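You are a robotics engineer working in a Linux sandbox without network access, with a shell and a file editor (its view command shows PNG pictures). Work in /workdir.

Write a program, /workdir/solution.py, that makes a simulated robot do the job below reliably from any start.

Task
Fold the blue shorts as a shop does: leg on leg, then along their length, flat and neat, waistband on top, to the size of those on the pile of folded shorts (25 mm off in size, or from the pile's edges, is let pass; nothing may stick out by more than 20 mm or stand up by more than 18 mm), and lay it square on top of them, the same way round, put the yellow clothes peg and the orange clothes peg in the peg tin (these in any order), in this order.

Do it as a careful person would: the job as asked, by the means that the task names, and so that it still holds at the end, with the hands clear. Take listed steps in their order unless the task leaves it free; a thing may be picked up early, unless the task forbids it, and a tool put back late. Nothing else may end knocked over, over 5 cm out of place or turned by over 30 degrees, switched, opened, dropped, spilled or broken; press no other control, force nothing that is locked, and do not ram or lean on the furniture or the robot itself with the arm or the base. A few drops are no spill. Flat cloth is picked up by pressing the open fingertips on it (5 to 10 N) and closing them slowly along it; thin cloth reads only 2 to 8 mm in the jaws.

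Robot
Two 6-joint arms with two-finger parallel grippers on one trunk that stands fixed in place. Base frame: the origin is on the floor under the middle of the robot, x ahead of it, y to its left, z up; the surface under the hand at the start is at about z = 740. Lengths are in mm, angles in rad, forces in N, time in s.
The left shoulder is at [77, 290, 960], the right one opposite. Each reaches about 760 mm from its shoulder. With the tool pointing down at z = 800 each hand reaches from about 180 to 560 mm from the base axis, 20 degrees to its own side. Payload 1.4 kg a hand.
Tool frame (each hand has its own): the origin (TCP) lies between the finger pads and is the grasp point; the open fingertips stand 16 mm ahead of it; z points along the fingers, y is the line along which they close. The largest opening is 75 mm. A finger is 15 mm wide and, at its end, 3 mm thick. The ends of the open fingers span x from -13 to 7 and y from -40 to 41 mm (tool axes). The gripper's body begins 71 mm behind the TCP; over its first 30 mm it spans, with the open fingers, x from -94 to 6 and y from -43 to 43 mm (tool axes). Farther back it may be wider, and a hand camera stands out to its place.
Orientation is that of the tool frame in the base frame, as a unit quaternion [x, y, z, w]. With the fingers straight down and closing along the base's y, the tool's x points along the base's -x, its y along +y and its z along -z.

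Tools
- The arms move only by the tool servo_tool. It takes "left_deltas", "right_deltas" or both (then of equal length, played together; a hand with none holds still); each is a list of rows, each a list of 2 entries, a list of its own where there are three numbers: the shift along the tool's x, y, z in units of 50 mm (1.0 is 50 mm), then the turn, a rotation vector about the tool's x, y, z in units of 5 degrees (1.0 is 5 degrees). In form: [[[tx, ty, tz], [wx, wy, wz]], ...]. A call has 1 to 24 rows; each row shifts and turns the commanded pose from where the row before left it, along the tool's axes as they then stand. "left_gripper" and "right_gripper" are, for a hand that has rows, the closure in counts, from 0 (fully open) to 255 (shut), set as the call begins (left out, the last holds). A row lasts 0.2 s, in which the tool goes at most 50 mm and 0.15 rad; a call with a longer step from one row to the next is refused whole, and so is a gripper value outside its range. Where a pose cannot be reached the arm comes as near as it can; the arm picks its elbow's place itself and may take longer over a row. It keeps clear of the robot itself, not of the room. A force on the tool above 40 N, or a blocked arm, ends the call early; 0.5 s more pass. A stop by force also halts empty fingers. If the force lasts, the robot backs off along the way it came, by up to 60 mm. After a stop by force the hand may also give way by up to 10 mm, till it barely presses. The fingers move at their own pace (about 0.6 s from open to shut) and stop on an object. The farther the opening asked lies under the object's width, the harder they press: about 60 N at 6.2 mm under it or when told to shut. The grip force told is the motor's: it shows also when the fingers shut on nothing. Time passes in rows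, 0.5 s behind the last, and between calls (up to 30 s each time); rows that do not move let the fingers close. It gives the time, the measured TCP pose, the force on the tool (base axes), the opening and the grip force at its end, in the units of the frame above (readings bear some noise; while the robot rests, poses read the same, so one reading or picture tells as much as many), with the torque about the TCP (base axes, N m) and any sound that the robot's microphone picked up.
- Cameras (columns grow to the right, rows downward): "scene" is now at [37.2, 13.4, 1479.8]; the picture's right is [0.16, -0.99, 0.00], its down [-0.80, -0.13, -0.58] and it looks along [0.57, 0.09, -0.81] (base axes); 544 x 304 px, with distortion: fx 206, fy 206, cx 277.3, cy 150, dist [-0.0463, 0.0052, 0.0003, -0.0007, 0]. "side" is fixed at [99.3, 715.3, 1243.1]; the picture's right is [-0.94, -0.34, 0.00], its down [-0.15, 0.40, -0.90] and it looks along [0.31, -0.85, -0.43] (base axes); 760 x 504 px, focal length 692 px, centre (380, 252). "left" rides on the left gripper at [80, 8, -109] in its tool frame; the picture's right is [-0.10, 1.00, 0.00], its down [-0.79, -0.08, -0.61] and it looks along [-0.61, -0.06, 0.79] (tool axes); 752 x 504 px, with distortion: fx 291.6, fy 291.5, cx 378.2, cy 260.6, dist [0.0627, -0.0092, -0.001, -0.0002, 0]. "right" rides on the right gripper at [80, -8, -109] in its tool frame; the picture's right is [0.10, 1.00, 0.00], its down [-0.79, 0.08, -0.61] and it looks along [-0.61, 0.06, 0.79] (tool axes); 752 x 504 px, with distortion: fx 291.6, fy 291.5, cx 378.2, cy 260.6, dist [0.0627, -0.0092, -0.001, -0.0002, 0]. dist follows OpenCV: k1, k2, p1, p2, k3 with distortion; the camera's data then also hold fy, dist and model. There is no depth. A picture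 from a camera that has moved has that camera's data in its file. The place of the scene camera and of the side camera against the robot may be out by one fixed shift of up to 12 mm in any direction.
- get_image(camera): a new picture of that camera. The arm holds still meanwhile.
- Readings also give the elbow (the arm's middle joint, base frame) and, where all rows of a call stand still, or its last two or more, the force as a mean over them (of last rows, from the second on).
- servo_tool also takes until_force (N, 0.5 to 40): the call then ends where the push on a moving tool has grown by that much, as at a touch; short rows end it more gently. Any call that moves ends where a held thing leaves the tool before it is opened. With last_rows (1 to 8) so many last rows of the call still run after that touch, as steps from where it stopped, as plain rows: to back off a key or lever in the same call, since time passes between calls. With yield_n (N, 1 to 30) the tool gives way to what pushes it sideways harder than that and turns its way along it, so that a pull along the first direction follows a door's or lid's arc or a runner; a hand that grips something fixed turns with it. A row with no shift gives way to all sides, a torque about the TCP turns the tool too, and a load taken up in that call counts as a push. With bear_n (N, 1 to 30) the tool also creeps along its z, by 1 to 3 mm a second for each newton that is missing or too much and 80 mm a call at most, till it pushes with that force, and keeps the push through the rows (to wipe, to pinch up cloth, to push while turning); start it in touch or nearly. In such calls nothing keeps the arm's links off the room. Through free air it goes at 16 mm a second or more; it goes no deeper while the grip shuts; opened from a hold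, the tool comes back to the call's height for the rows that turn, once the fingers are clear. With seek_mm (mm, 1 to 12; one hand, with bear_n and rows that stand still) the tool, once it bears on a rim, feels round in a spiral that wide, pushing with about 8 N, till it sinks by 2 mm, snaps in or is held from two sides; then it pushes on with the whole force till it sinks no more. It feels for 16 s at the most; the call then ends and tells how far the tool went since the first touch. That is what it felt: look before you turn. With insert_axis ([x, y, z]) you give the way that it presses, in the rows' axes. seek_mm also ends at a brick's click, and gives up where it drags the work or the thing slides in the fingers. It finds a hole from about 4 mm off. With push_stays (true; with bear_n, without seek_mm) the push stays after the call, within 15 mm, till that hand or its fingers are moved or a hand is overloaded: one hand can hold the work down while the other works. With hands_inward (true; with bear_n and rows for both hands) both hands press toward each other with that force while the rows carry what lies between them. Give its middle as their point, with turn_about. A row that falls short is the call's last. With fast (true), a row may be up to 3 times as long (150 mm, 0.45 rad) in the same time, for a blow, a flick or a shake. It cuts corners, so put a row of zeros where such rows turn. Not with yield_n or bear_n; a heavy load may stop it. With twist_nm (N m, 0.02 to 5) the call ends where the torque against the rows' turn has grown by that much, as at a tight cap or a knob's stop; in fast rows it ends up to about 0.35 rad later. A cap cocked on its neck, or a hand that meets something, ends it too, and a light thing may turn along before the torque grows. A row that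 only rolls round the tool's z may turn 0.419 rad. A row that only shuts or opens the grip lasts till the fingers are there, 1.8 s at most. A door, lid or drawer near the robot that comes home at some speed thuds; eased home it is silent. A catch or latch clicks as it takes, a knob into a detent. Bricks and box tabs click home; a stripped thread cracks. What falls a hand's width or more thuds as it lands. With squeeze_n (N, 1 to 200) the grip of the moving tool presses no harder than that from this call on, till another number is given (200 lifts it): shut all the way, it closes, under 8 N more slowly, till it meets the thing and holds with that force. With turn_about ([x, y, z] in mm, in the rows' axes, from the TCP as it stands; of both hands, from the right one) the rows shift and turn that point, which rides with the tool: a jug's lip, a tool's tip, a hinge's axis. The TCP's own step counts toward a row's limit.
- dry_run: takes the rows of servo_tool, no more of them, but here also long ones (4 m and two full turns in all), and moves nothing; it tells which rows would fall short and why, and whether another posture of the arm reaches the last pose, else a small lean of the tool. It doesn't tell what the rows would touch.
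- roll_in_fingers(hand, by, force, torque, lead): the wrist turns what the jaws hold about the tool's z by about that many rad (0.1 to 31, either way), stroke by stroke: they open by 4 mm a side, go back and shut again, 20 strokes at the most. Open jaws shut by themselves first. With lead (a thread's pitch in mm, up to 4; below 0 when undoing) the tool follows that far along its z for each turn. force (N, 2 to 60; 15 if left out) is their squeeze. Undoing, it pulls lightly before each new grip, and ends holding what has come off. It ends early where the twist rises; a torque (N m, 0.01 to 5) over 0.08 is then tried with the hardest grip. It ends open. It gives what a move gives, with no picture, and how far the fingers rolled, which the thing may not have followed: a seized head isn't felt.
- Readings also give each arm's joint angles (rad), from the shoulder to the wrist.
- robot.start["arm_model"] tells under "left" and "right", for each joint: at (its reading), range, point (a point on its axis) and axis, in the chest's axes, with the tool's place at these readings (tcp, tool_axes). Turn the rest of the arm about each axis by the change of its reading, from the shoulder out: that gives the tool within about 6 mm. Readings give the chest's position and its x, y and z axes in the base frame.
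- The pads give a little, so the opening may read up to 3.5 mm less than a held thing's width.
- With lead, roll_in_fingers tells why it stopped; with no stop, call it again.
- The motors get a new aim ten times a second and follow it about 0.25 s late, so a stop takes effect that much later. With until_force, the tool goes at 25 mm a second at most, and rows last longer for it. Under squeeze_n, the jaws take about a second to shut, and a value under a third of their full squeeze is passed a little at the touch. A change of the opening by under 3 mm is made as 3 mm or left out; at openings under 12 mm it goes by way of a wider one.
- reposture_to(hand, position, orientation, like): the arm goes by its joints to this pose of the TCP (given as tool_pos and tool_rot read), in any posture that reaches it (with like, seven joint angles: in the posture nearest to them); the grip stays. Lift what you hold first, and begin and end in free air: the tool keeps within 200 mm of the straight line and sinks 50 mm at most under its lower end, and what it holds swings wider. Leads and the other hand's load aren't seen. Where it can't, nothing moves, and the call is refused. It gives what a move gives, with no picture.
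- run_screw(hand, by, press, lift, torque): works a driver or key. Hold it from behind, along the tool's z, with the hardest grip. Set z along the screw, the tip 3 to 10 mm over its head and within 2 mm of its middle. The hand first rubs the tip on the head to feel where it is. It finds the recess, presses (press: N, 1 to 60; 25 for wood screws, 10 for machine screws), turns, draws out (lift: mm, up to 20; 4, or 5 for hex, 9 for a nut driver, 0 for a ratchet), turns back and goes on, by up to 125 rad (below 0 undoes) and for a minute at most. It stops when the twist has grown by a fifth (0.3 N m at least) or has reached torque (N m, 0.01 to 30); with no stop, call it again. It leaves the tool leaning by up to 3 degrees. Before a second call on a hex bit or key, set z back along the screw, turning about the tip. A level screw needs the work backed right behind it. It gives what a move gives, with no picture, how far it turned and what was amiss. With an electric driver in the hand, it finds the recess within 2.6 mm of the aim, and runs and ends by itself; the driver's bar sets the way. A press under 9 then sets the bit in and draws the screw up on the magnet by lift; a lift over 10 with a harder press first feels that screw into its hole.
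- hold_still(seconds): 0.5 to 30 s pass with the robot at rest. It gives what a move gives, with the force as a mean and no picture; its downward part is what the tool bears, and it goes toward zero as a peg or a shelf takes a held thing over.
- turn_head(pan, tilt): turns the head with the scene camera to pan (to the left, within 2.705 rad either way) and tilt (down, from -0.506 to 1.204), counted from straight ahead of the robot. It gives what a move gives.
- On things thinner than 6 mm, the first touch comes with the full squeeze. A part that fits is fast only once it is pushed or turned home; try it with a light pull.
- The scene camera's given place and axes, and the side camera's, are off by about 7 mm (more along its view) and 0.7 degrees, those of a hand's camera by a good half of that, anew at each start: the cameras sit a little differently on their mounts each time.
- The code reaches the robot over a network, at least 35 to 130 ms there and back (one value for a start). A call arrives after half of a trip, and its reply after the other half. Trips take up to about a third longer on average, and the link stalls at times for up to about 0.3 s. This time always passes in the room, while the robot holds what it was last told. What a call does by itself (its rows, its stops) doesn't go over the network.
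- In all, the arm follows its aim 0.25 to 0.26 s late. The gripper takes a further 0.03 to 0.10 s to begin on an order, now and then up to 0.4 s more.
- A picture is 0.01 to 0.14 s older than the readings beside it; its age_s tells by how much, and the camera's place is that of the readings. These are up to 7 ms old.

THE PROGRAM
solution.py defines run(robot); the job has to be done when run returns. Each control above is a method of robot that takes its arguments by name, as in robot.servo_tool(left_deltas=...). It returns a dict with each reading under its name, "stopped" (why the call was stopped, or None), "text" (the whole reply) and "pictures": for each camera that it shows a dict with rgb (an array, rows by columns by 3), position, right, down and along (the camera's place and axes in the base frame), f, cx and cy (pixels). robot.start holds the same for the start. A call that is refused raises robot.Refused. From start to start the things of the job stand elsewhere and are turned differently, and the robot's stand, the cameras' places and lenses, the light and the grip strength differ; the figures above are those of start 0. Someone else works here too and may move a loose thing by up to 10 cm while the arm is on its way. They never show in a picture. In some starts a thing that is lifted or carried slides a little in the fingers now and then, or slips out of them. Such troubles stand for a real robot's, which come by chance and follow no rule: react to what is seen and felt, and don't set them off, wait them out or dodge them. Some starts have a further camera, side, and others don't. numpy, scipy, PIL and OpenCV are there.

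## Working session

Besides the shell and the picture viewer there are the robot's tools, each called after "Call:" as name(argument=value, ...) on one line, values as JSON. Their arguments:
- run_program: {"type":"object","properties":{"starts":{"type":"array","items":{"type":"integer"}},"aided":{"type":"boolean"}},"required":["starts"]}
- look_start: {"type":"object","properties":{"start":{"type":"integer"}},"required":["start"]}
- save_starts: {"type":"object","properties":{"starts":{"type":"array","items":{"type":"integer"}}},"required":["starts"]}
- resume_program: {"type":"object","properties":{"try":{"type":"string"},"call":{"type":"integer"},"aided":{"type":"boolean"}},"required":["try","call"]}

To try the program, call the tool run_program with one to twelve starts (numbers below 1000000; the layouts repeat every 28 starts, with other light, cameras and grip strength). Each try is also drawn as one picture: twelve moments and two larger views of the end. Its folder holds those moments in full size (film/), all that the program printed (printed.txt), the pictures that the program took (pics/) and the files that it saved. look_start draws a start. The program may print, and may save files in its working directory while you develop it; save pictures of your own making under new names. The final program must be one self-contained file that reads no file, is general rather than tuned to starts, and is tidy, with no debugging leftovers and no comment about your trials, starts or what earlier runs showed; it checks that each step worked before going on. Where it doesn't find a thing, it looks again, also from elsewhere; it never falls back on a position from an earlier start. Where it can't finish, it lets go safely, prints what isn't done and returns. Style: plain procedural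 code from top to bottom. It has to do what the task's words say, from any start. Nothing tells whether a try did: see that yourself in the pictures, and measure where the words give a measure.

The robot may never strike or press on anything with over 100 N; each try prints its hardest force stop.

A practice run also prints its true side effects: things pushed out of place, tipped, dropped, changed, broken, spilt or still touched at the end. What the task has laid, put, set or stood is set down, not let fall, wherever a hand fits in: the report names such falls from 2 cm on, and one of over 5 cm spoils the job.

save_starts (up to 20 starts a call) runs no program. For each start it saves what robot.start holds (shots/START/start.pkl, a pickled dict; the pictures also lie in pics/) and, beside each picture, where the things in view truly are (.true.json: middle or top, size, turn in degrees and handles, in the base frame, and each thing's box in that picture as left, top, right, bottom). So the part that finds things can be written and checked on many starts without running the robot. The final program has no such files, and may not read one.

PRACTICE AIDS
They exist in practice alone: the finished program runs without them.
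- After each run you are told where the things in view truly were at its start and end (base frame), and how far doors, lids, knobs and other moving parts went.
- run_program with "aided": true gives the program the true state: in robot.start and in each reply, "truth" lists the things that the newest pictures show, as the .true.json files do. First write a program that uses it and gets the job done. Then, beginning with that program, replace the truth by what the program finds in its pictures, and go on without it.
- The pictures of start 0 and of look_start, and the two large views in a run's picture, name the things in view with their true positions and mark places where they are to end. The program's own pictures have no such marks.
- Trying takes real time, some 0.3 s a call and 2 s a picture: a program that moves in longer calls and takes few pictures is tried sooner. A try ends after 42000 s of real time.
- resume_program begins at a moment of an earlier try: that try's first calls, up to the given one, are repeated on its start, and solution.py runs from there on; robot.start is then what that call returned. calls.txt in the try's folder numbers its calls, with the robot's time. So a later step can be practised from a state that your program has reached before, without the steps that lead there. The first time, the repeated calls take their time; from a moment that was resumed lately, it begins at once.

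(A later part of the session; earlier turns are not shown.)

```bash
cd /workdir/dev; ls; wc sol.py devtail.py mock.py clr.py; sed -n 1,420p sol.py
```

```text
cam.py
ch2.py
chain.py
clr.py
crop.py
cs.py
devtail.py
e1.py
e10.py
e2.py
e3.py
e4.py
e5.py
e6.py
e7.py
e8.py
e9.py
fin.py
ft.py
hc.py
ik.py
ikpart.py
kin.py
last.py
lay.pkl
lay.py
lib0.py
lib1.py
lib2.py
mc.py
mock.py
mont.py
ol.py
om.py
pc.py
r1.py
see.py
sol.py
summ.py
t1.py
t2.py
t3.py
t4.py
  794  4661 35415 sol.py
   45   170  2584 devtail.py
   47   216  2898 mock.py
   25   103  1448 clr.py
  911  5150 42345 total
"""Fold the blue shorts, lay them on the pile, then put both clothes pegs in the tin.

Lengths are in mm and angles in degrees. A hand's pose is (fingertip point, rotation matrix).
A flat thing's frame is (x, y, heading); within it u runs away from the robot and v to the left.
"""
import cv2
import numpy as np
from scipy.optimize import least_squares
from scipy.spatial.transform import Rotation, Slerp

LEFT, RIGHT = HANDS = ('left', 'right')
TIP = np.array([0, 0, 14.0])
ARM_BASE = {LEFT: np.array([60, 300, 960.0]), RIGHT: np.array([60, -300, 960.0])}
JOINT_LOW = np.array([-1.536, 0.035, -1.536, 0.035, -2.059])
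JOINT_HIGH = np.array([2.059, 3.054, 1.536, 3.107, 2.059])
HEAD_VIEWS = ((0.3, 1.05), (-0.25, 1.1), (0.6, 0.95))
TABLE_AREA = (120, 1000, -700, 800)

TABLE_Z, CLOTH_Z, HALVED_Z, PILE_EDGE_Z, PILE_Z, RIM_Z = 740, 744, 748, 766, 772, 790
TIN_RADIUS = 52
# Outlines: the shorts from the middle of the hem line, the pile from its near left corner.
LEG = [(187, 0), (172, 14), (150, 20), (0, 36), (0, 316), (170, 299), (190, 286), (260, 275),
       (300, 264), (340, 248), (380, 230), (435, 200), (484, 195), (477, 0)]
FLAT_SHORTS = LEG + [(u, -v) for u, v in LEG[-2:0:-1]]
LEG_ON_LEG = [(u, -v) for u, v in LEG]
PILE = [(1, -5), (120, 0), (273, 2), (269, -60), (272, -188), (235, -192), (201, -212), (199, -280),
        (178, -303), (60, -294), (25, -286), (-1, -272)]
PILE_LENGTH = 278

state = {}


class Failed(Exception):
    """A step could not be done."""


# ---------------------------------------------------------------- geometry

def turn(axis, angle):
    return Rotation.from_euler(axis, angle, degrees=True).as_matrix()


def downward(heading, tilt=0):
    """Fingers down, leaning by tilt toward heading; the camera is on the opposite side."""
    return turn('z', heading) @ turn('y', 180 - tilt)


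def point(frame, u, v, z):
    return np.array([frame[0], frame[1], z]) + turn('z', frame[2]) @ [u, v, 0]


def within(frame, points):
    """The (u, v) of base-frame points."""
    return (np.asarray(points)[..., :2] - frame[:2]) @ turn('z', frame[2])[:2, :2]


def reachable(hand, pose, stretch=495):
    """Whether the arm takes this pose, off its joint limits and with the wrist within stretch."""
    tip, rot = pose
    wrist = tip - 180.3 * rot[:, 2] - 44.1 * rot[:, 0] - ARM_BASE[hand]
    out = np.array([*wrist[:2], 0]) / np.hypot(*wrist[:2])
    pitch = (np.arctan2(rot[:, 2] @ out, rot[2, 2]) + np.pi / 2) % (2 * np.pi) - np.pi / 2
    r, z = wrist @ out - 20 - 74 * np.sin(pitch), wrist[2] - 74 * np.cos(pitch)
    if not 20 < np.hypot(r, z) <= stretch:
        return False
    upper, lower = 264, 252.2
    bend = np.arccos((r * r + z * z - upper ** 2 - lower ** 2) / (2 * upper * lower))
    shoulder = np.arctan2(r, z) - np.arctan2(lower * np.sin(bend), upper + lower * np.cos(bend))
    elbow = bend + np.arctan2(60, 245)
    swivel = np.arccos(np.clip(np.cross(out, rot[:, 2])[2], -1, 1))
    across = np.cos(pitch) * out - [0, 0, np.sin(pitch)]
    roll = np.arctan2(rot[:, 0] @ np.cross(rot[:, 2], across), rot[:, 0] @ across)
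    joints = np.array([shoulder, elbow, pitch - shoulder - elbow, swivel, roll])
    return bool(((joints > JOINT_LOW + 0.05) & (joints < JOINT_HIGH - 0.05)).all())


def leaning(hand, tip, heading):
    """The most upright rotation with this heading in which the hand reaches the point."""
    out = np.degrees(np.arctan2(*(tip - ARM_BASE[hand])[1::-1]))
    for lean in range(0, 65, 5):
        rot = turn('z', out) @ turn('y', -lean) @ turn('z', -out) @ downward(heading)
        if reachable(hand, (tip, rot), 490):
            break
    return rot


# ---------------------------------------------------------------- moving

def read(hand):
    """The hand's pose as its motors tell it."""
    rot = Rotation.from_quat(state['reading'][hand + '_tool_rot']).as_matrix()
    return np.array(state['reading'][hand + '_tool_pos']) + rot @ TIP, rot


def as_true(hand, pose):
    offset, skew = state['hand error'][hand]
    return pose[0] + offset, pose[1] @ skew


def as_read(hand, pose):
    offset, skew = state['hand error'][hand]
    return pose[0] - offset, pose[1] @ skew.T


def fingertips(hand):
    return as_true(hand, read(hand))[0]


def opening(hand):
    return state['reading'][hand + '_grip_width']


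def apart(a, b):
    """Distance and angle (rad) between two poses."""
    shift = max(np.linalg.norm(b[0] - a[0]), np.linalg.norm(b[0] - a[0] - (b[1] - a[1]) @ TIP))
    return shift, Rotation.from_matrix(a[1].T @ b[1]).magnitude()


def rows_along(start, poses):
    rows = []
    for (p, r), (q, s) in zip([start] + poses, poses):
        shift = r.T @ (q - s @ TIP - p + r @ TIP)
        spin = Rotation.from_matrix(r.T @ s).as_rotvec(degrees=True)
        rows.append([(shift / 50).tolist(), (spin / 5).tolist()])
    return rows


def follow(paths, step=30, grip=None, **options):
    """Lead each hand through its poses in rows of at most step mm. False if the robot stopped."""
    aim = state['aim']
    fast = step > 50
    step_angle = min(0.44, step * 0.003) if fast else 0.145
    poses = {hand: [aim[hand]] for hand in paths}
    for goals in zip(*paths.values()):
        goals = [as_read(hand, goal) for hand, goal in zip(paths, goals)]
        gaps = [apart(poses[hand][-1], goal) for hand, goal in zip(paths, goals)]
        count = int(max(max(d / step, a / step_angle) for d, a in gaps)) + 1
        for hand, (q, s) in zip(paths, goals):
            p, r = poses[hand][-1]
            rotations = Slerp([0, count], Rotation.from_matrix([r, s]))
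            poses[hand] += [(p + (q - p) * k / count, rotations(k).as_matrix()) for k in range(1, count + 1)]
    if fast:
        options['fast'] = True
    for first in range(1, max(map(len, poses.values())), 24):
        for hand in paths:
            part = poses[hand][first:first + 24]
            options[hand + '_deltas'] = rows_along(aim[hand], part)
            if grip is not None:
                options[hand + '_gripper'] = int(round(255 * (1 - min(grip, 75) / 75)))
        reply = state['reading'] = state['robot'].servo_tool(**options)
        for hand in paths:
            aim[hand] = poses[hand][first:first + 24][-1]
            distance, angle = apart(aim[hand], read(hand))
            fell_short = hand + ' hand out of reach' in reply['text'] and (distance > 15 or angle > 0.1)
            if reply['stopped'] or fell_short:
                aim[hand] = read(hand)
        if reply['stopped']:
            print('Stopped:', reply['stopped'])
            return False
    return True


def go(goals, step=30, **options):
    return follow({hand: [pose] for hand, pose in goals.items()}, step, **options)


def shift(hands, by, step=20, **options):
    aims = {hand: as_true(hand, state['aim'][hand]) for hand in hands}
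    return go({hand: (p + by, r) for hand, (p, r) in aims.items()}, step, **options)


def set_fingers(hands, width, **options):
    shift(hands, 0, grip=width, **options)


def settle(hand, goal, tries=1):
    """The soft arm rests off its aim: move the aim until the fingertips are at the goal."""
    for _ in range(tries):
        error = goal - fingertips(hand)
        if np.linalg.norm(error) > 2.5:
            shift([hand], np.clip(error, -25, 25), 30)


def stand_aside(hands=HANDS):
    """Take the hands out of the scene camera's view of the table."""
    aside = {LEFT: (np.array([300, 480, 950.0]), downward(45)),
             RIGHT: (np.array([220, -520, 1000.0]), downward(20, 10))}
    state['hand error'].update({hand: (np.zeros(3), np.eye(3)) for hand in hands})
    for _ in range(2):
        go({hand: aside[hand] for hand in hands}, 100)
        astray = [hand for hand in hands if np.any(np.array(apart(aside[hand], read(hand))) > (40, 0.15))]
        if not astray:
            return
        state['aim'].update({hand: read(hand) for hand in astray})


def press(poses, width, depth):
    """Set the open fingertips on the cloth and aim depth below it, which presses with about 10 N."""
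    follow({hand: [(p + [0, 0, 40], r), (p + [0, 0, 10], r)] for hand, (p, r) in poses.items()}, grip=width)
    go({hand: (p + (p - fingertips(hand)) * [1, 1, 0] - [0, 0, depth], r) for hand, (p, r) in poses.items()}, 15)


def pinch(hands):
    """Close slowly along the cloth, then hold it firmly."""
    set_fingers(hands, 0, squeeze_n=5)
    set_fingers(hands, 0, squeeze_n=200)


# ---------------------------------------------------------------- pictures

def corrected(picture, camera):
    """The picture with its camera's place corrected and its colours balanced on the brown table."""
    rgb = picture['rgb'].astype(np.float32) + 1
    warmth, yellowness = tints(rgb)
    table = (abs(warmth - 0.185) < 0.115) & (abs(yellowness - 0.14) < 0.14) & (abs(rgb[..., 1] - 108) < 58)
    level = 100
    if table.mean() > 0.03:
        level = np.median(rgb[..., 1][table])
        rgb *= np.exp([0.16 - np.median(warmth[table]), 0, np.median(yellowness[table]) - 0.12])
    axes = np.array([picture['right'], picture['down'], picture['along']])
    error = state['camera error'][camera]
    position = picture['position'] + (error if camera == 'scene' else error @ axes)
    return dict(picture, rgb=rgb * np.float32(100 / level), position=position, axes=axes)


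def look(camera):
    return corrected(state['robot'].get_image(camera=camera)['pictures'][camera], camera)


def pixel(picture, points):
    x, y, depth = np.moveaxis((points - picture['position']) @ picture['axes'].T, -1, 0)
    x, y = x / np.maximum(depth, 1), y / np.maximum(depth, 1)
    k1, k2, p1, p2, k3 = picture.get('dist', np.zeros(5))
    r2 = x * x + y * y
    gain = 1 + k1 * r2 + k2 * r2 ** 2 + k3 * r2 ** 3
    column = picture['f'] * (x * gain + 2 * p1 * x * y + p2 * (r2 + 2 * x * x)) + picture['cx']
    row = picture.get('fy', picture['f']) * (y * gain + 2 * p2 * x * y + p1 * (r2 + 2 * y * y)) + picture['cy']
    return np.where(((r2 < 3.2) & (depth > 1))[..., None], np.stack([column, row], -1), -9)


def top_view(picture, z, area, step, frame=(0, 0, 0)):
    """The colours (NaN where unseen) and the (u, v) of a grid on the level plane at z."""
    u, v = np.meshgrid(np.arange(area[0], area[1], step), np.arange(area[2], area[3], step), indexing='ij')
    points = np.dstack([u, v, 0 * u]) @ turn('z', frame[2]).T + [frame[0], frame[1], z]
    pixels = pixel(picture, points).astype(np.float32)
    return cv2.remap(picture['rgb'], pixels, None, cv2.INTER_LINEAR, borderValue=[np.nan] * 3), np.dstack([u, v])


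def around(place, radius):
    return place[0] - radius, place[0] + radius, place[1] - radius, place[1] + radius


def tints(rgb):
    return np.log(rgb[..., 0] / rgb[..., 1]), np.log(rgb[..., 1] / rgb[..., 2])


def coloured(rgb, colour):
    """Which pixels have the colour."""
    warmth, yellowness = tints(rgb)
    tests = {'blue': (warmth < -0.09) & (warmth + yellowness < -0.2),
             'red': (warmth > 0.32) & (yellowness < 0.2),
             'yellow': (warmth < 0.33) & (yellowness > 0.4),
             'orange': (warmth > 0.4) & (yellowness > 0.2),
             'tin': (abs(warmth - 0.04) < 0.06) & (abs(yellowness - 0.17) < 0.11) & (rgb[..., 1] > 60),
             'robot': (abs(warmth + 0.02) < 0.08) & (abs(yellowness + 0.03) < 0.09) & (rgb[..., 1] < 110),
             'table': (abs(warmth - 0.18) < 0.07) & (abs(yellowness - 0.13) < 0.1)}
    return (tests[colour] & (rgb.max(-1) > 20)).astype(np.uint8)


def patches(mask):
    """The mask's outer contours as (row, column) arrays, the largest first."""
    contours = cv2.findContours(mask, cv2.RETR_EXTERNAL, cv2.CHAIN_APPROX_NONE)[0]
    return [c[:, 0, ::-1] for c in sorted(contours, key=cv2.contourArea, reverse=True)]


# ---------------------------------------------------------------- finding things

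def cloth_edge(picture, colour, z, area=TABLE_AREA, step=2.0):
    """Points round the largest patch of the colour, and which of them are its real edge."""
    rgb, xy = top_view(picture, z, area, step)
    found = patches(cv2.morphologyEx(coloured(rgb, colour), cv2.MORPH_OPEN, np.ones((3, 3))))
    if not found:
        return np.zeros((0, 2)), np.zeros(0, bool)
    hidden = cv2.morphologyEx(coloured(rgb, 'robot') | np.isnan(rgb[..., 0]), cv2.MORPH_OPEN, np.ones((5, 5)))
    cells = tuple(found[0][::2].T)
    return xy[cells], cv2.dilate(hidden, np.ones((7, 7)))[cells] == 0


def off_outline(points, outline):
    corners = np.array(outline, float)
    sides = np.roll(corners, -1, 0) - corners
    offsets = points[:, None] - corners
    along = np.clip((offsets * sides).sum(-1) / (sides * sides).sum(-1), 0, 1)
    return np.linalg.norm(offsets - along[..., None] * sides, axis=-1).min(1)


def find_cloth(picture, colour, z, outline, free_scale=False):
    """Frame, scale and edge points of the cloth with this outline, or None."""
    edge, real = cloth_edge(picture, colour, z)
    if real.sum() < 120:
        return None

    def gaps(q):
        return off_outline(within(q, edge[real]) / (q[3] / 500 if free_scale else 1), outline)

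    q = np.array([*(edge.min(0) + edge.max(0) - np.min(outline, 0) - np.max(outline, 0)) / 2, 0, 500])
    for tolerance in (20, 4):
        q = least_squares(gaps, q, loss='cauchy', f_scale=tolerance, x_scale=[1, 1, 0.2, 1], max_nfev=40).x
    return (q[:3], q[3] / 500, edge) if (gaps(q) < 15).mean() > 0.6 and abs(q[3] - 500) < 40 else None


def find_flat_shorts(picture):
    return find_cloth(picture, 'blue', CLOTH_Z, FLAT_SHORTS, free_scale=True)


def find_halved_shorts(picture):
    return find_cloth(picture, 'blue', HALVED_Z, LEG_ON_LEG)


def find_pile(picture):
    return find_cloth(picture, 'red', PILE_EDGE_Z, PILE)


def find_peg(picture, colour, area=TABLE_AREA, step=2.0):
    """Frame of the bright, slim patch of the colour that is most like a peg, or None."""
    rgb, xy = top_view(picture, TABLE_Z + 9, area, step)
    mask = cv2.morphologyEx(coloured(rgb, colour), cv2.MORPH_CLOSE, np.ones((int(8 / step) | 1,) * 2))
    best, least = None, 2.5
    for patch in patches(mask)[:12]:
        points = xy[tuple(patch.T)].astype(np.float32)
        hull = cv2.convexHull(points)
        if cv2.contourArea(hull) < 500:
            continue
        moments = cv2.moments(hull)
        heading = np.degrees(np.arctan2(2 * moments['mu11'], moments['mu20'] - moments['mu02'])) / 2
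        local = within(np.array([0, 0, heading]), points)
        length, width = np.ptp(local, axis=0)
        middle = (local.min(0) + local.max(0)) / 2
        frame = np.array([*point((0, 0, heading), *middle, 0)[:2], heading])
        u, v = np.moveaxis(abs(within(frame, xy)), -1, 0)
        inside = (u < length / 2) & (v < width / 2)
        ring = (u < length / 2 + 14) & (v < width / 2 + 14) & ~inside
        bright = np.nanpercentile(rgb[inside][:, 0], 85)
        cost = (abs(length - 78) / 20 + max(width - 30, 0) / 6 + max(170 - bright, 0) / 25
                + 2 * (1 - coloured(rgb[ring], 'table').mean()))
        if cost < least:
            best, least = frame, cost
    return best


def find_tin(picture, area=TABLE_AREA, step=2.0):
    """Middle of the tin, from its silhouette on the plane of its rim, or None."""
    rgb, xy = top_view(picture, RIM_Z, area, step)
    evidence = coloured(rgb, 'tin').astype(np.float32) - coloured(rgb, 'table')
    eye = picture['position']
    shrink = (eye[2] - RIM_Z) / (eye[2] - TABLE_Z)
    angles = np.linspace(0, 2 * np.pi, 48)
    rim = TIN_RADIUS * np.stack([np.cos(angles), np.sin(angles)], -1)
    place, half = xy.mean((0, 1)), int(85 / step)
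    for _ in range(3):
        foot = (0.94 * rim + place - eye[:2]) * shrink + eye[:2] - place
        body = np.zeros((2 * half + 1,) * 2, np.uint8)
        cv2.fillConvexPoly(body, cv2.convexHull(np.int32(np.round(np.vstack([rim, foot])[:, ::-1] / step + half))), 1)
        ring = cv2.dilate(body, cv2.getStructuringElement(cv2.MORPH_ELLIPSE, (int(28 / step) | 1,) * 2)) - body
        scores = [cv2.filter2D(evidence, -1, k / np.float32(k.sum()), borderType=cv2.BORDER_CONSTANT)
                  for k in (body, ring)]
        score = np.minimum(scores[0], 0.5 + scores[0] / 2) - 0.6 * scores[1]
        best = np.unravel_index(score.argmax(), score.shape)
        place = xy[best]
    return place if scores[0][best] > 0.35 and scores[1][best] < -0.15 else None


def search(find, name):
    """Look for a thing with the scene camera, from other head poses if need be."""
    for view in (HEAD_VIEWS[0],) + HEAD_VIEWS:
        if view != state['head']:
            state['robot'].turn_head(pan=view[0], tilt=view[1])
            state['head'] = view
        found = find(look('scene'))
        if found is not None:
            return found
        stand_aside()
    raise Failed('cannot find ' + name)


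# ---------------------------------------------------------------- calibrating

def align_hand_camera(hand):
    """With blue cloth behind the open fingers, put the camera where it sees their tips in place."""
    picture = look(hand)
    tip, rot = read(hand)
    misses = []
    for side in (-1, 1):
        expected = pixel(picture, tip + rot @ [4.3, side * (opening(hand) / 2 + 2), 2])
        column, row = np.round(expected).astype(int) - 25
        rows, columns = np.nonzero(coloured(picture['rgb'][row:row + 60, column:column + 51], 'blue') == 0)
        if len(rows) and rows.min() > 0:
            misses.append([column + columns[rows < rows.min() + 3].mean(), row + rows.min()] - expected)
    if len(misses) == 2 and np.linalg.norm(misses[0] - misses[1]) < 10:
        depth = (tip - picture['position']) @ picture['axes'][2]
        state['camera error'][hand][:2] -= np.mean(misses, 0) * depth / picture['f']


def locate_hand(hand, colour, z, outline, frame):
    """Learn how the hand truly stands in this posture from its view of a cloth's known outline."""
    picture = look(hand)
    tip, rot = read(hand)
    edge, real = cloth_edge(picture, colour, z, around(tip, 400), 1.5)
    rays = np.column_stack([edge, np.full(len(edge), z)])[real] - picture['position']
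    weights = 250 * abs(rays[:, 2]) / (rays ** 2).sum(1)
    rays, weights = rays[weights > 0.15], weights[weights > 0.15]
    if len(rays) < 50:
        return False

    def gaps(q):
        skew = rot @ Rotation.from_rotvec(q[3:], degrees=True).as_matrix() @ rot.T
        eye, turned = tip + q[:3] + skew @ (picture['position'] - tip), rays @ skew.T
        return off_outline(within(frame, eye + turned * (z - eye[2]) / turned[:, 2:]), outline) * weights

    def misfit(q, tolerance):
```

```bash
cd /workdir/dev; sed -n 420,1100p sol.py
```

```text
    def misfit(q, tolerance):
        robust = tolerance * np.sqrt(np.log1p((gaps(q) / tolerance) ** 2))
        return np.concatenate([robust * np.sqrt(30 / len(rays)), q / [12, 12, 8, 2, 2, 2]])

    q = np.zeros(6)
    for tolerance in (20, 6, 2):
        q = least_squares(misfit, q, args=(tolerance,), x_scale=[4, 4, 4, 1, 1, 1], max_nfev=40).x
    if (gaps(q) < 4).mean() < 0.6 or np.linalg.norm(q[:3]) > 55 or np.linalg.norm(q[3:]) > 10:
        return False
    state['hand error'][hand] = q[:3], Rotation.from_rotvec(q[3:], degrees=True).as_matrix()
    return True


def locate_from(poses, colour, z, outline, frame, width):
    """Take the hands to these poses and locate them there, else from higher up."""
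    go(poses, 100, grip=width)
    lost = list(poses)
    for _ in range(3):
        set_fingers(lost, width)
        lost = [hand for hand in lost if not locate_hand(hand, colour, z, outline, frame)]
        if not lost:
            return True
        shift(lost, np.array([0, 0, 40]), 45)
    return False


# ---------------------------------------------------------------- leg on leg

def hem_in_view(frame):
    rgb, _ = top_view(look('scene'), TABLE_Z, (-16, -6, -280, 280), 2.0, frame)
    return coloured(rgb, 'table').mean() > 0.5


def slide_shorts_out(frame):
    """Press on the shorts with both hands and slide them away from the robot's platform."""
    slide = np.array([max(243 - frame[0], 30), 0, 0])
    spots = {LEFT: point(frame, 400, 165, CLOTH_Z), RIGHT: point(frame, 400, -165, CLOTH_Z)}
    poses = {hand: (spot, leaning(hand, spot + slide, 0)) for hand, spot in spots.items()}
    go({hand: (p + [-40, 0, 150], r) for hand, (p, r) in poses.items()}, 100)
    press(poses, 75, 18)
    shift(HANDS, slide, 15)
    shift(HANDS, np.array([-20, 0, 110]), 45)
    stand_aside()


def survey_flat_shorts():
    """Their frame, once they lie clear of the platform. Their size tells the scene camera's height."""
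    for _ in range(3):
        frame, scale, _ = search(find_flat_shorts, 'the flat blue shorts')
        if hem_in_view(frame):
            break
        slide_shorts_out(frame)
    height = state['robot'].start['pictures']['scene']['position'][2] - CLOTH_Z
    state['camera error']['scene'][2] += height * (1 / scale - 1)
    return search(find_flat_shorts, 'the flat blue shorts')[0]


def pinch_hem(frame, rot):
    """Gather the left leg's hem near its corner. Gives the u of the cloth's end in the fingers."""
    for u in (20, 25, 16, 31):
        press({LEFT: (point(frame, u, 280, CLOTH_Z), rot @ turn('x', -2))}, 40, 17)
        pinch([LEFT])
        if opening(LEFT) > 0.7:
            return u + 16
        set_fingers([LEFT], 40)
        shift([LEFT], np.array([0, 0, 45]), 45)
    raise Failed('cannot pinch the hem')


def fold_leg_on_leg():
    frame = survey_flat_shorts()
    heading = frame[2]
    tilt = next((t for t in (0, 10, 15, 20, 25)
                 if reachable(LEFT, (point(frame, 45, -300, 790), downward(heading - 90, t)), 500)), 30)
    go({LEFT: (point(frame, 70, 170, 820), downward(heading))}, 100, grip=40)
    set_fingers([LEFT], 40)
    align_hand_camera(LEFT)

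    # Locate the hand where it will let go, then where it will pinch.
    errors = []
    for v, rot in ((-295, downward(heading - 90, tilt)), (285, downward(heading + 90, tilt))):
        go({LEFT: (point(frame, 50, 0, 850), downward(heading))}, 100)
        if not locate_from({LEFT: (point(frame, 35, v, 805), rot)}, 'blue', CLOTH_Z, FLAT_SHORTS, frame, 40):
            raise Failed('the hand camera does not see the hem where it should be')
        errors.append(state['hand error'][LEFT])
    state['camera error']['scene'][:2] -= (errors[0][0] + errors[1][0])[:2] / 2

    # A low arc that bulges forward keeps the leg taut, so that it lands without pleats.
    u = pinch_hem(frame, downward(heading + 90, tilt))
    end = point(frame, u, -within(frame, fingertips(LEFT))[1] - 6, CLOTH_Z + 12)
    state['hand error'][LEFT] = errors[0]
    start = as_true(LEFT, state['aim'][LEFT])[0]
    arc = []
    for s in np.linspace(0, 1, 25)[1:]:
        tip = start + (end - start) * s + turn('z', heading) @ [80 * np.sin(np.pi * s) ** 0.8, 0, 0]
        tip[2] = CLOTH_Z + np.interp(s, [0, 0.04, 0.1, 0.17, 0.25, 0.42, 0.93, 1], [0, 36, 59, 69, 69, 56, 51, 23])
        arc.append((tip, downward(heading + 90 - 180 * min(1, 2 * s) ** 0.8, tilt * abs(2 * s - 1))))
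    follow({LEFT: arc}, 149)
    settle(LEFT, end, 2)
    set_fingers([LEFT], 30)
    shift([LEFT], np.array([0, 0, 50]))
    go({LEFT: (np.array([330, 200, 950.0]), downward(-40, 10))}, 100)
    stand_aside()


# ---------------------------------------------------------------- along the length, onto the pile

def holding(frame, u, z, pitch, right_tilt):
    """Both hands' poses on a line across the frame, the fingers pitched forward by pitch.

    The right hand is tilted only as far as its reach needs, to keep its camera over the cloth.
    The left turns with the pitch to point along its arm, which lets it reach farthest.
    """
    forward = turn('y', -pitch)
    rots = {LEFT: turn('z', -np.interp(pitch, [60, 90], [0, 12])) @ forward @ downward(-90, 33),
            RIGHT: forward @ downward(85, right_tilt)}
    return {hand: (point(frame, u, state['grips'][hand], z), turn('z', frame[2]) @ rots[hand]) for hand in HANDS}


def carry(waypoints, step):
    return follow({hand: [(w[hand][0] + state['sag'][hand], w[hand][1]) for w in waypoints] for hand in HANDS}, step)


def allow_for_sag(poses, axes):
    """Add what the hands miss the poses by to their later aims, sideways alike for both."""
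    misses = np.array([poses[hand][0] - fingertips(hand) for hand in HANDS])
    misses[:, 1] = misses[:, 1].mean()
    for hand, miss in zip(HANDS, misses):
        state['sag'][hand] = np.clip(state['sag'][hand] + miss * axes, -30, 30)


def pinch_across(poses):
    """Gather both legs in each hand. The opening tells one leg from two."""
    press(poses, 75, 22)
    pinch(HANDS)
    for roll in (0, 4, -4, 0):
        weak = [hand for hand in HANDS if opening(hand) < 5]
        if not weak:
            break
        set_fingers(weak, 75)
        if roll:
            press({hand: (poses[hand][0], poses[hand][1] @ turn('x', roll)) for hand in weak}, 75, 26)
        else:
            shift(weak, np.array([0, 0, -6]))
        pinch(weak)
    if min(map(opening, HANDS)) < 1:
        raise Failed('cannot pinch the shorts across')


def lift_halved_shorts(pile):
    """Lift them by their cross fold, so that waist and hem hang down side by side."""
    frame, _, edge = search(find_halved_shorts, 'the shorts lying leg on leg')
    outline = cv2.approxPolyDP(edge.astype(np.float32), 2, True)[:, 0]
    local = within(frame, edge)
    fold = np.median(local[(abs(local[:, 0] - 225) < 25) & (local[:, 1] > -100), 1])
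    frame = np.array([*point(frame, 0, fold, 0)[:2], frame[2]])
    state['grips'] = {LEFT: -24, RIGHT: -250}

    # Locate the empty hands over the pile, in the posture in which they will lay the shorts down.
    if not locate_from(holding(pile, 30, 890, 50, 0), 'red', PILE_EDGE_Z, PILE, pile, 75):
        print('The hand cameras did not both match the pile.')
    errors_at_pile = dict(state['hand error'])

    tilt = next((t for t in (15, 20, 25, 30)
                 if reachable(RIGHT, holding(frame, 203, 785, 0, t)[RIGHT], 500)), 35)
    if not locate_from(holding(frame, 200, 840, 0, tilt), 'blue', HALVED_Z, outline, np.zeros(3), 75):
        print('The hand cameras did not both match the shorts.')
    pinch_across({hand: holding(frame, u, HALVED_Z - 2, 0, tilt)[hand] for hand, u in ((LEFT, 196), (RIGHT, 203))})
    left = within(frame, fingertips(LEFT))[1]
    state['grips'] = {LEFT: left, RIGHT: left - np.linalg.norm(fingertips(LEFT) - fingertips(RIGHT)) + 2}
    state['sag'] = {hand: np.zeros(3) for hand in HANDS}
    carry([holding(frame, 205, 800, 0, tilt), holding(frame, 215, 1080, 45, 0)], 40)
    state['hand error'].update(errors_at_pile)


def farthest_hold(pile):
    """How far over the pile both hands reach (u), and the least pitch that this takes."""
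    for pitch in (50, 60, 70, 80, 90):
        far = max((u for u in range(30, 311, 5)
                   if all(reachable(hand, as_read(hand, holding(pile, u, z, pitch, -8)[hand]), 506)
                          for hand in HANDS for z in (1090, 890))), default=30)
        if far >= 300:
            break
    return far, pitch


def lay_out(pile, swing):
    """Land the hanging ends at the pile's far edge and draw the fold back to its near edge.

    Where the arms do not reach that far, a gentle swing carries the ends the rest of the way.
    """
    far, pitch = farthest_hold(pile)
    if far >= 300:
        ready = holding(pile, far, 1065, pitch, -8)
        landing = [(0, 1010), (-45, 975), (-170, 900)]
    else:
        far = min(far, 220)
        swing += 160 if far < 190 else 120
        ready = holding(pile, far - swing, 1085, pitch, -8)
        landing = [(-swing / 2, 1085), (0, 1085), (0, 1020), (0, 960), (-15, 925), (-35, 900)]
    carry([ready], 40)
    carry([ready] * 3, 40)
    allow_for_sag(ready, [0, 1, 1])
    carry([ready] * 3, 40)
    carry([holding(pile, far + du, z, max(50, pitch + min(0, z - 985) * 0.15), -8) for du, z in landing],
          25 if far >= 300 else 149)
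    middle = min(far - 20, 85)
    pitch = next((p for p in (50, 55, 60, 65)
                  if reachable(LEFT, as_read(LEFT, holding(pile, middle, 835, p, 0)[LEFT]), 503)), 70)
    near = holding(pile, 46, 802, 50, 0)
    carry([holding(pile, middle, 835, pitch, -8), near], 20)
    allow_for_sag(near, [1, 1, 1])


def measure_packet(pile):
    """Edges of the blue cloth in the pile's frame: far waist, shortest waist, far hem, left, right."""
    rgb, uv = top_view(look('scene'), PILE_Z + 8, (-60, 420, -420, 120), 2.0, pile)
    blue = cv2.morphologyEx(coloured(rgb, 'blue'), cv2.MORPH_OPEN, np.ones((3, 3))) > 0
    u, v = uv[:, 0, 0], uv[0, :, 1]
    far = np.where(blue, u[:, None], -60).max(0)
    left = np.median(np.where(blue, v, -420).max(1)[(u > 140) & (u < 230)])
    right = np.median(np.where(blue, v, 120).min(1)[(u > 120) & (u < 170)])
    waist = far[abs(v - np.clip(left, -100, 60) + 97) < 75]
    hem = far[abs(v - np.clip(right, -380, -220) - 40) < 15]
    return np.median(waist), waist.min(), np.median(hem), left, right


def fold_onto_pile():
    pile = search(find_pile, 'the pile of folded shorts')[0]
    lift_halved_shorts(pile)
    seen = find_pile(look('scene'))
    if seen is not None and np.linalg.norm(seen[0][:2] - pile[:2]) > 15:
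        pile = seen[0]
    swing = 0
    for attempts_left in (3, 2, 1, 0):
        if min(map(opening, HANDS)) < 1:
            raise Failed('the shorts slipped out of the fingers')
        lay_out(pile, swing)
        waist, shortest, hem, left, right = measure_packet(pile)
        aside = (left + right + 308) / 2
        print(f'Laid out: waist at {waist:.0f} (least {shortest:.0f}), hem at {hem:.0f}, sides {left:.0f} {right:.0f}.')
        if (waist > 272 and shortest > 255 and hem > 175 and abs(aside) < 14) or not attempts_left:
            break
        state['grips'] = {hand: v - np.clip(aside, -25, 25) * 0.7 for hand, v in state['grips'].items()}
        swing += 20 * (waist < 272)
        carry([holding(pile, 70, 900, 65, -8), holding(pile, 80, 1040, 80, -8)], 30)
    u = np.clip(min(waist - 256, 32), 18, 32)
    down = holding(pile, u, PILE_Z + 13, 48, 5)
    carry([down], 15)
    allow_for_sag(down, [1, 1, 0.5])
    carry([down], 15)
    set_fingers(HANDS, 22)
    shift(HANDS, turn('z', pile[2]) @ [-45, 0, 55], 15)
    shift(HANDS, np.array([-30, 0, 90]), 45)
    stand_aside()
    waist, shortest, hem, left, right = measure_packet(pile)
    print(f'On the pile: waist at {waist:.0f} (least {shortest:.0f}), hem at {hem:.0f}, sides {left:.0f} {right:.0f}.')
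    return max(abs(waist - PILE_LENGTH), PILE_LENGTH - shortest, abs(left), abs(right + 308)) < 25


# ---------------------------------------------------------------- the pegs

def peg_pose(peg, z):
    """Fingers across the peg, leaning back near the platform and forward near the pile."""
    heading = (peg[2] + 90) % 180 - 90
    if peg[0] < 235:
        heading = np.clip(heading, -35, 35)
    options = [(np.array([*point((*peg[:2], h), -4, 0, 0)[:2], z]), downward(h, tilt))
               for tilt in (12 if peg[0] > 320 else -6, 25) for h in (heading, heading - np.copysign(180, heading))]
    return next((pose for pose in options if reachable(RIGHT, (pose[0] * [1, 1, 0] + [0, 0, 800], pose[1]))), options[0])


def pick_up_peg(colour, peg):
    """Gives the height of the fingertips at the grip, or None if the peg is not in the hand."""
    go({RIGHT: peg_pose(peg, 880)}, 100, grip=45)
    for _ in range(4):
        go({RIGHT: peg_pose(peg, 820)}, 100)
        seen = find_peg(look(RIGHT), colour, around(peg, 170), 1.0)
        if seen is None:
            return None
        peg, moved = seen, np.linalg.norm(seen[:2] - peg[:2])
        if moved < 35:
            break
    go({RIGHT: peg_pose(peg, 780)})
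    seen = find_peg(look(RIGHT), colour, around(peg, 100), 1.0)
    if seen is None or np.linalg.norm(seen[:2] - peg[:2]) > 20:
        return None
    settle(RIGHT, peg_pose(seen, 772)[0], 2)
    shift([RIGHT], np.array([0, 0, -36]), 15)
    set_fingers([RIGHT], 0, squeeze_n=25)
    z = fingertips(RIGHT)[2]
    return z if 10 < opening(RIGHT) < 30 and shift([RIGHT], np.array([0, 0, 42])) and opening(RIGHT) > 10 else None


def lies_in_tin(picture, colour, tin):
    rgb, xy = top_view(picture, TABLE_Z + 14, around(tin, 50), 1.0)
    return coloured(rgb, colour)[np.linalg.norm(xy - tin, axis=-1) < 42].sum() > 250


def set_peg_in_tin(colour, tin, z, side):
    """Carry the peg low, lift it over the rim and let go just above the tin's floor."""
    rot = downward(0, 8 if tin[0] > 320 else -6)
    here = fingertips(RIGHT)
    way = np.array([*(tin - here[:2]), 0])
    rise = here + way * max(0, 1 - 125 / np.linalg.norm(way))
    held = state['aim'][RIGHT][1]
    if not follow({RIGHT: [(rise, held), (np.array([*rise[:2], z + 72]), held), (np.array([*tin, z + 72]), rot)]}, 45):
        return False
    for _ in range(4):
        seen = find_tin(look(RIGHT), around(tin, 170), 1.0)
        if seen is None:
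            seen = search(find_tin, 'the peg tin')
        tin, moved = seen, np.linalg.norm(seen - tin)
        if moved < 25:
            break
        go({RIGHT: (np.array([*tin, z + 72]), rot)})
    settle(RIGHT, np.array([tin[0] - 4, tin[1] + side, z + 66]), 2)
    width = opening(RIGHT)
    if width < 10 or not shift([RIGHT], np.array([0, 0, -58]), 15):
        return False
    settle(RIGHT, np.array([*fingertips(RIGHT)[:2], min(z + 12, fingertips(RIGHT)[2])]))
    set_fingers([RIGHT], width + 10)
    shift([RIGHT], np.array([0, 0, 90]), 25)
    return lies_in_tin(look(RIGHT), colour, tin)


def put_peg_away(colour, side):
    for _ in range(5):
        tin = search(find_tin, 'the peg tin')
        if lies_in_tin(look('scene'), colour, tin):
            return True
        peg = search(lambda picture: find_peg(picture, colour), f'the {colour} peg')
        z = pick_up_peg(colour, peg)
        done = z is not None and set_peg_in_tin(colour, tin, z, side)
        if not done:
            set_fingers([RIGHT], min(opening(RIGHT) + 12, 45))
        shift([RIGHT], np.array([0, 0, max(890 - fingertips(RIGHT)[2], 0)]), 45)
        stand_aside([RIGHT])
        if done:
            return True
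    return False


# ---------------------------------------------------------------- the job

def let_go():
    """Lower whatever is still held, open the fingers and take the hands away."""
    busy = [hand for hand in HANDS if 1 < opening(hand) < 25]
    if busy:
        shift(busy, np.array([0, 0, min(0, 800 - min(fingertips(hand)[2] for hand in busy))]), until_force=15)
    set_fingers(HANDS, 35)
    shift(HANDS, np.array([0, 0, 90]))
    stand_aside()


def fold_shorts():
    fold_leg_on_leg()
    return fold_onto_pile()


def run(robot):
    state.update({'robot': robot, 'reading': robot.start, 'head': None,
                  'camera error': {camera: np.zeros(3) for camera in ('scene', *HANDS)},
                  'hand error': {hand: (np.zeros(3), np.eye(3)) for hand in HANDS}})
    state['aim'] = {hand: read(hand) for hand in HANDS}
    stand_aside()
    steps = (('the blue shorts folded square on the pile', fold_shorts),
             ('the yellow peg in the tin', lambda: put_peg_away('yellow', -11)),
             ('the orange peg in the tin', lambda: put_peg_away('orange', 11)))
    for name, step in steps:
        try:
            print('Done:' if step() else 'Not done:', name)
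        except (Failed, robot.Refused) as reason:
            print(f'Not done: {name} ({reason})')
            let_go()
```

```bash
cd /workdir/dev; cat devtail.py; echo ------; cat mock.py; echo ------; cat clr.py; echo -----; cat cam.py
```

```text
# ---- development logging
import traceback
np.set_printoptions(precision=1,suppress=True,linewidth=200)
def print(*a):
    with open('log.txt','a') as f: f.write(' '.join(str(x) for x in a)+'\n')
def _st(tag,hands=HANDS):
    r=state['reading']
    print(tag,'t=%.0f'%r['time_s'],*[f"| {h[0]} {fingertips(h).round().astype(int)} d={(read(h)[0]-state['aim'][h][0]).round().astype(int)} Fz={r[h+'_wrist_force'][2]:.0f} w={opening(h)}" for h in hands])
def _truth(name='blue shorts'):
    return next((t for t in state.get('truth') or [] if t['name']==name and 'centre' in t),None)
def look(camera):
    r=state['robot'].get_image(camera=camera); state['truth']=r.get('truth')
    for t in r.get('truth') or []:
        if t['name']=='folded red shorts' and 'centre' in t: state['tpile']=np.array([*point((*t['centre'][:2],t['yaw']+90),-139,158,0)[:2],t['yaw']+90])
    return corrected(r['pictures'][camera],camera)
def _rep(tag,frame=None):
    t=_truth()
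    if t is None: return
    c=np.array(t['own_corners']+[t['neck']]); f=state.get('tpile') if frame is None else frame
    if f is not None: print('   ',tag,'top',t['top_z'],np.c_[within(f,c),c[:,2]].round().astype(int).tolist())
def _wrap(name,after):
    f=globals()[name]
    def g(*a,**k):
        r=f(*a,**k); after(r,*a); return r
    globals()[name]=g
_wrap('locate_hand',lambda r,h,*a:print('  locate',h,a[0],r,state['hand error'][h][0].round(),Rotation.from_matrix(state['hand error'][h][1]).as_rotvec(degrees=True)))
_wrap('align_hand_camera',lambda r,h:print('  mount',state['camera error'][h]))
_wrap('survey_flat_shorts',lambda r:(print('flat',r),_rep('true',np.zeros(3))))
_wrap('press',lambda r,p,*a:(_st('press',list(p)),[look(h) for h in p if PRESSPICS]))
_wrap('pinch',lambda r,h:_st('pinch',h))
_wrap('find_halved_shorts',lambda r,p:(print('halved',r and r[0],'scene err',state['camera error']['scene']),_rep('true',np.zeros(3))))
_wrap('find_pile',lambda r,p:print('pile',r and r[0],'true',state.get('tpile')))
_wrap('lift_halved_shorts',lambda r,p:(_st('hang'),print('  grips',np.array(list(state['grips'].values())))))
_wrap('farthest_hold',lambda r,p:print('far',r))
_wrap('allow_for_sag',lambda r,p,a:_st('sag'))
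_wrap('measure_packet',lambda r,p:_rep('REP'))
_wrap('pick_up_peg',lambda r,c,p:_st(f'pick {c} {p} {r}',[RIGHT]))
_wrap('set_peg_in_tin',lambda r,c,t,*a:print('  set',r,t,*[np.array((_truth(n) or {}).get('centre',[0])) for n in (c+' clothes peg','peg tin')]))
_run=run
def run(robot):
    try: _run(robot); _st('end',[])
    except Exception: print(traceback.format_exc())
PRESSPICS=True
------
"""kinematic stand-in for the robot: checks row limits and reach"""
import sys,os,copy,glob,importlib.util,numpy as np
from scipy.spatial.transform import Rotation as Rot
import cam, ik as IK
class Refused(Exception): pass
class Mock:
    Refused=Refused
    def __init__(s,i,scene=None):
        s.i=i; s.start=cam.load(i); s.start['truth']=list(cam.truth(i).values()); s.t=0; s.n=0; s.np=0; s.warn=[]
        s.P={h:(np.array(s.start[h+'_tool_pos'],float),Rot.from_quat(s.start[h+'_tool_rot']).as_matrix()) for h in IK.BASE}
        s.w={h:75. for h in IK.BASE}; s.scene=scene; s.trace=[]
    def reply(s):
        r={k:v for k,v in s.start.items() if k!='pictures'}; r['pictures']={}; r['stopped']=None; r['text']=''; r['time_s']=round(s.t,1)
        for h,(p,R) in s.P.items():
            q=p.copy(); q[2]+=max(0,744-(p+14*R[:,2])[2])
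            r[h+'_tool_pos']=q.tolist(); r[h+'_tool_rot']=Rot.from_matrix(R).as_quat().tolist(); r[h+'_grip_width']=max(s.w[h],s.held(h))
        return r
    def held(s,h): return 7.
    def servo_tool(s,**k):
        s.n+=1; n=None
        for h in s.P:
            rows=k.get(h+'_deltas')
            if h+'_gripper' in k:
                assert rows and 0<=k[h+'_gripper']<=255; s.w[h]=75*(1-k[h+'_gripper']/255)
            if not rows: continue
            assert 1<=len(rows)<=24 and n in (None,len(rows)); n=len(rows)
            for j,(t,w) in enumerate(rows):
                t=np.array(t)*50; w=np.radians(np.array(w)*5); m=3 if k.get('fast') else 1
                assert np.linalg.norm(t)<=50.001*m and np.linalg.norm(w)<=0.15001*m,(s.n,t,w)
                p,R=s.P[h]; s.P[h]=p,R=p+R@t,R@Rot.from_rotvec(w).as_matrix(); s.trace.append((s.n,h,p,R))
                if not IK.ok(h,p,R,dmax=512,m=0.0):
                    q,d=IK.ik(h,p,R); w=f'call {s.n} {h} row {j} p={p.round()} d={d:.0f} q={None if q is None else q.round(2)}'
                    if not s.warn or s.warn[-1].split()[:3]!=w.split()[:3]: s.warn.append(w)
        s.t+=0.2*n+0.6; return s.reply()
    def turn_head(s,**k): s.n+=1; s.t+=1; return s.reply()
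    def hold_still(s,seconds): s.n+=1; s.t+=seconds; return s.reply()
    def dry_run(s,**k): return {'text':''}
    def get_image(s,camera):
        s.n+=1; s.np+=1; r=s.reply(); r['pictures']={camera:s.scene if (camera=='scene' and s.scene) else s.start['pictures'][camera]}; return r
def module(path='/workdir/solution.py'):
    sp=importlib.util.spec_from_file_location('sol',path); m=importlib.util.module_from_spec(sp); sp.loader.exec_module(m); return m
if __name__=='__main__':
    os.makedirs('/tmp/mock',exist_ok=True); os.chdir('/tmp/mock')
    for i in map(int,sys.argv[1:]):
        open('log.txt','w'); r=Mock(i); module().run(r); print(i,'t',round(r.t),'calls',r.n,'pics',r.np,*r.warn,sep=' | ' if r.warn else ' ')
        t=open('log.txt').read()
        if 'Traceback' in t: print(t[t.find('Traceback'):])
------
import cam,mock,numpy as np,os,sys
np.set_printoptions(precision=0,suppress=True,linewidth=200)
def handpts(h):
    s=1 if h=='left' else -1
    c=[(x,8*s+y,z) for x,z in ((67,-122),(82,-106),(97,-122),(82,-137),(40,-122)) for y in (-20,0,20)]
    b=[(x,y,z) for x in (-94,-50,6) for y in (-43,0,43) for z in (-66,-101)]+[(x,y,z) for x in (-75,-12) for y in (-30,30) for z in (-130,-170)]
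    return np.array(c,float),np.array(b,float)
def clearance(trace,i):
    T=cam.truth(i); c=T['blue shorts']['centre']; x0,y0=c[0]-238,c[1]; last={}; best={'post':(999,),'stand':(999,)}
    for n,h,p,R in trace:
        if h in last:
          for a in np.linspace(0,1,6):
            for nm,pts in zip('cb',handpts(h)):
                X=(pts@R.T+p)*a+(pts@last[h][1].T+last[h][0])*(1-a)
                d=np.hypot(np.maximum(np.hypot(X[:,0]-x0-300,X[:,1]-y0+705)-11,0),np.maximum(X[:,2]-872,0)).min()
                if d<best['post'][0]: best['post']=(round(d),n,nm)
                d=np.linalg.norm(np.maximum(abs(X-[x0+195,y0-705,740])-[85,18,60],0),axis=1).min()
                if d<best['stand'][0]: best['stand']=(round(d),n,nm)
        last[h]=(p,R)
    return best
if __name__=='__main__':
    T=cam.truth(0); print({k:T[k] for k in ('cruet post','red stopper','mustard lid')})
    os.chdir('/tmp/mock')
    for i in [9,8,3,6,12,17,21,25,20,26,10,11]:
        r=mock.Mock(i); mock.module('/tmp/e9sol.py').run(r); print(i,clearance(r.trace,i),r.n)
-----
import numpy as np, cv2, pickle, json, glob
def project(p, P):
    P=np.asarray(P,float); d=P-np.asarray(p['position'])
    x=d@np.asarray(p['right']); y=d@np.asarray(p['down']); z=d@np.asarray(p['along'])
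    zz=np.where(z>1,z,np.nan)
    x=x/zz; y=y/zz
    if 'dist' in p:
        k1,k2,p1,p2,k3=p['dist']; r2=x*x+y*y
        g=1+k1*r2+k2*r2*r2+k3*r2**3
        g=np.where(r2<3.2,g,np.nan)
        x,y=x*g+2*p1*x*y+p2*(r2+2*x*x), y*g+p1*(r2+2*y*y)+2*p2*x*y
    return np.stack([p['f']*x+p['cx'], p.get('fy',p['f'])*y+p['cy']],-1)
def ortho(p, z=742, x0=100,x1=950,y0=-600,y1=750,res=1.0):
    X,Y=np.meshgrid(np.arange(x1,x0,-res),np.arange(y1,y0,-res),indexing='ij')
    uv=project(p,np.stack([X,Y,np.full_like(X,z)],-1)).astype(np.float32)
    uv=np.nan_to_num(uv,nan=-10)
    return cv2.remap(p['rgb'],uv[...,0],uv[...,1],cv2.INTER_CUBIC)
def grid(im,x0=100,x1=950,y0=-600,y1=750,res=1.0,step=100):
    im=im.copy()
    for x in range(int(np.ceil(x0/step)*step),int(x1),step):
        r=int((x1-x)/res); cv2.line(im,(0,r),(12,r),(255,255,0),1); cv2.putText(im,str(x),(14,r+4),0,0.4,(255,255,0),1)
        for y in range(int(np.ceil(y0/step)*step),int(y1),step):
            c=int((y1-y)/res); cv2.drawMarker(im,(c,r),(255,255,0),cv2.MARKER_CROSS,5,1)
    for y in range(int(np.ceil(y0/step)*step),int(y1),step):
        c=int((y1-y)/res); cv2.putText(im,str(y),(c-12,12),0,0.4,(255,255,0),1)
    return im
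def load(i): return pickle.load(open(f'/workdir/shots/{i}/start.pkl','rb'))
def truth(i):
    T={}
    for f in glob.glob(f'/workdir/shots/{i}/pics/*.true.json'):
        for t in json.load(open(f))['things']:
            if 'centre' in t: T[t['name']]=t
    return T
def save(name,rgb): cv2.imwrite(f'/workdir/view/{name}.png',cv2.cvtColor(rgb,cv2.COLOR_RGB2BGR))
def loadpic(path):
    p=json.load(open(path[:-4]+'.json')); p['rgb']=cv2.cvtColor(cv2.imread(path),cv2.COLOR_BGR2RGB)
    for k in ('position','right','down','along'): p[k]=np.array(p[k])
    return p
```

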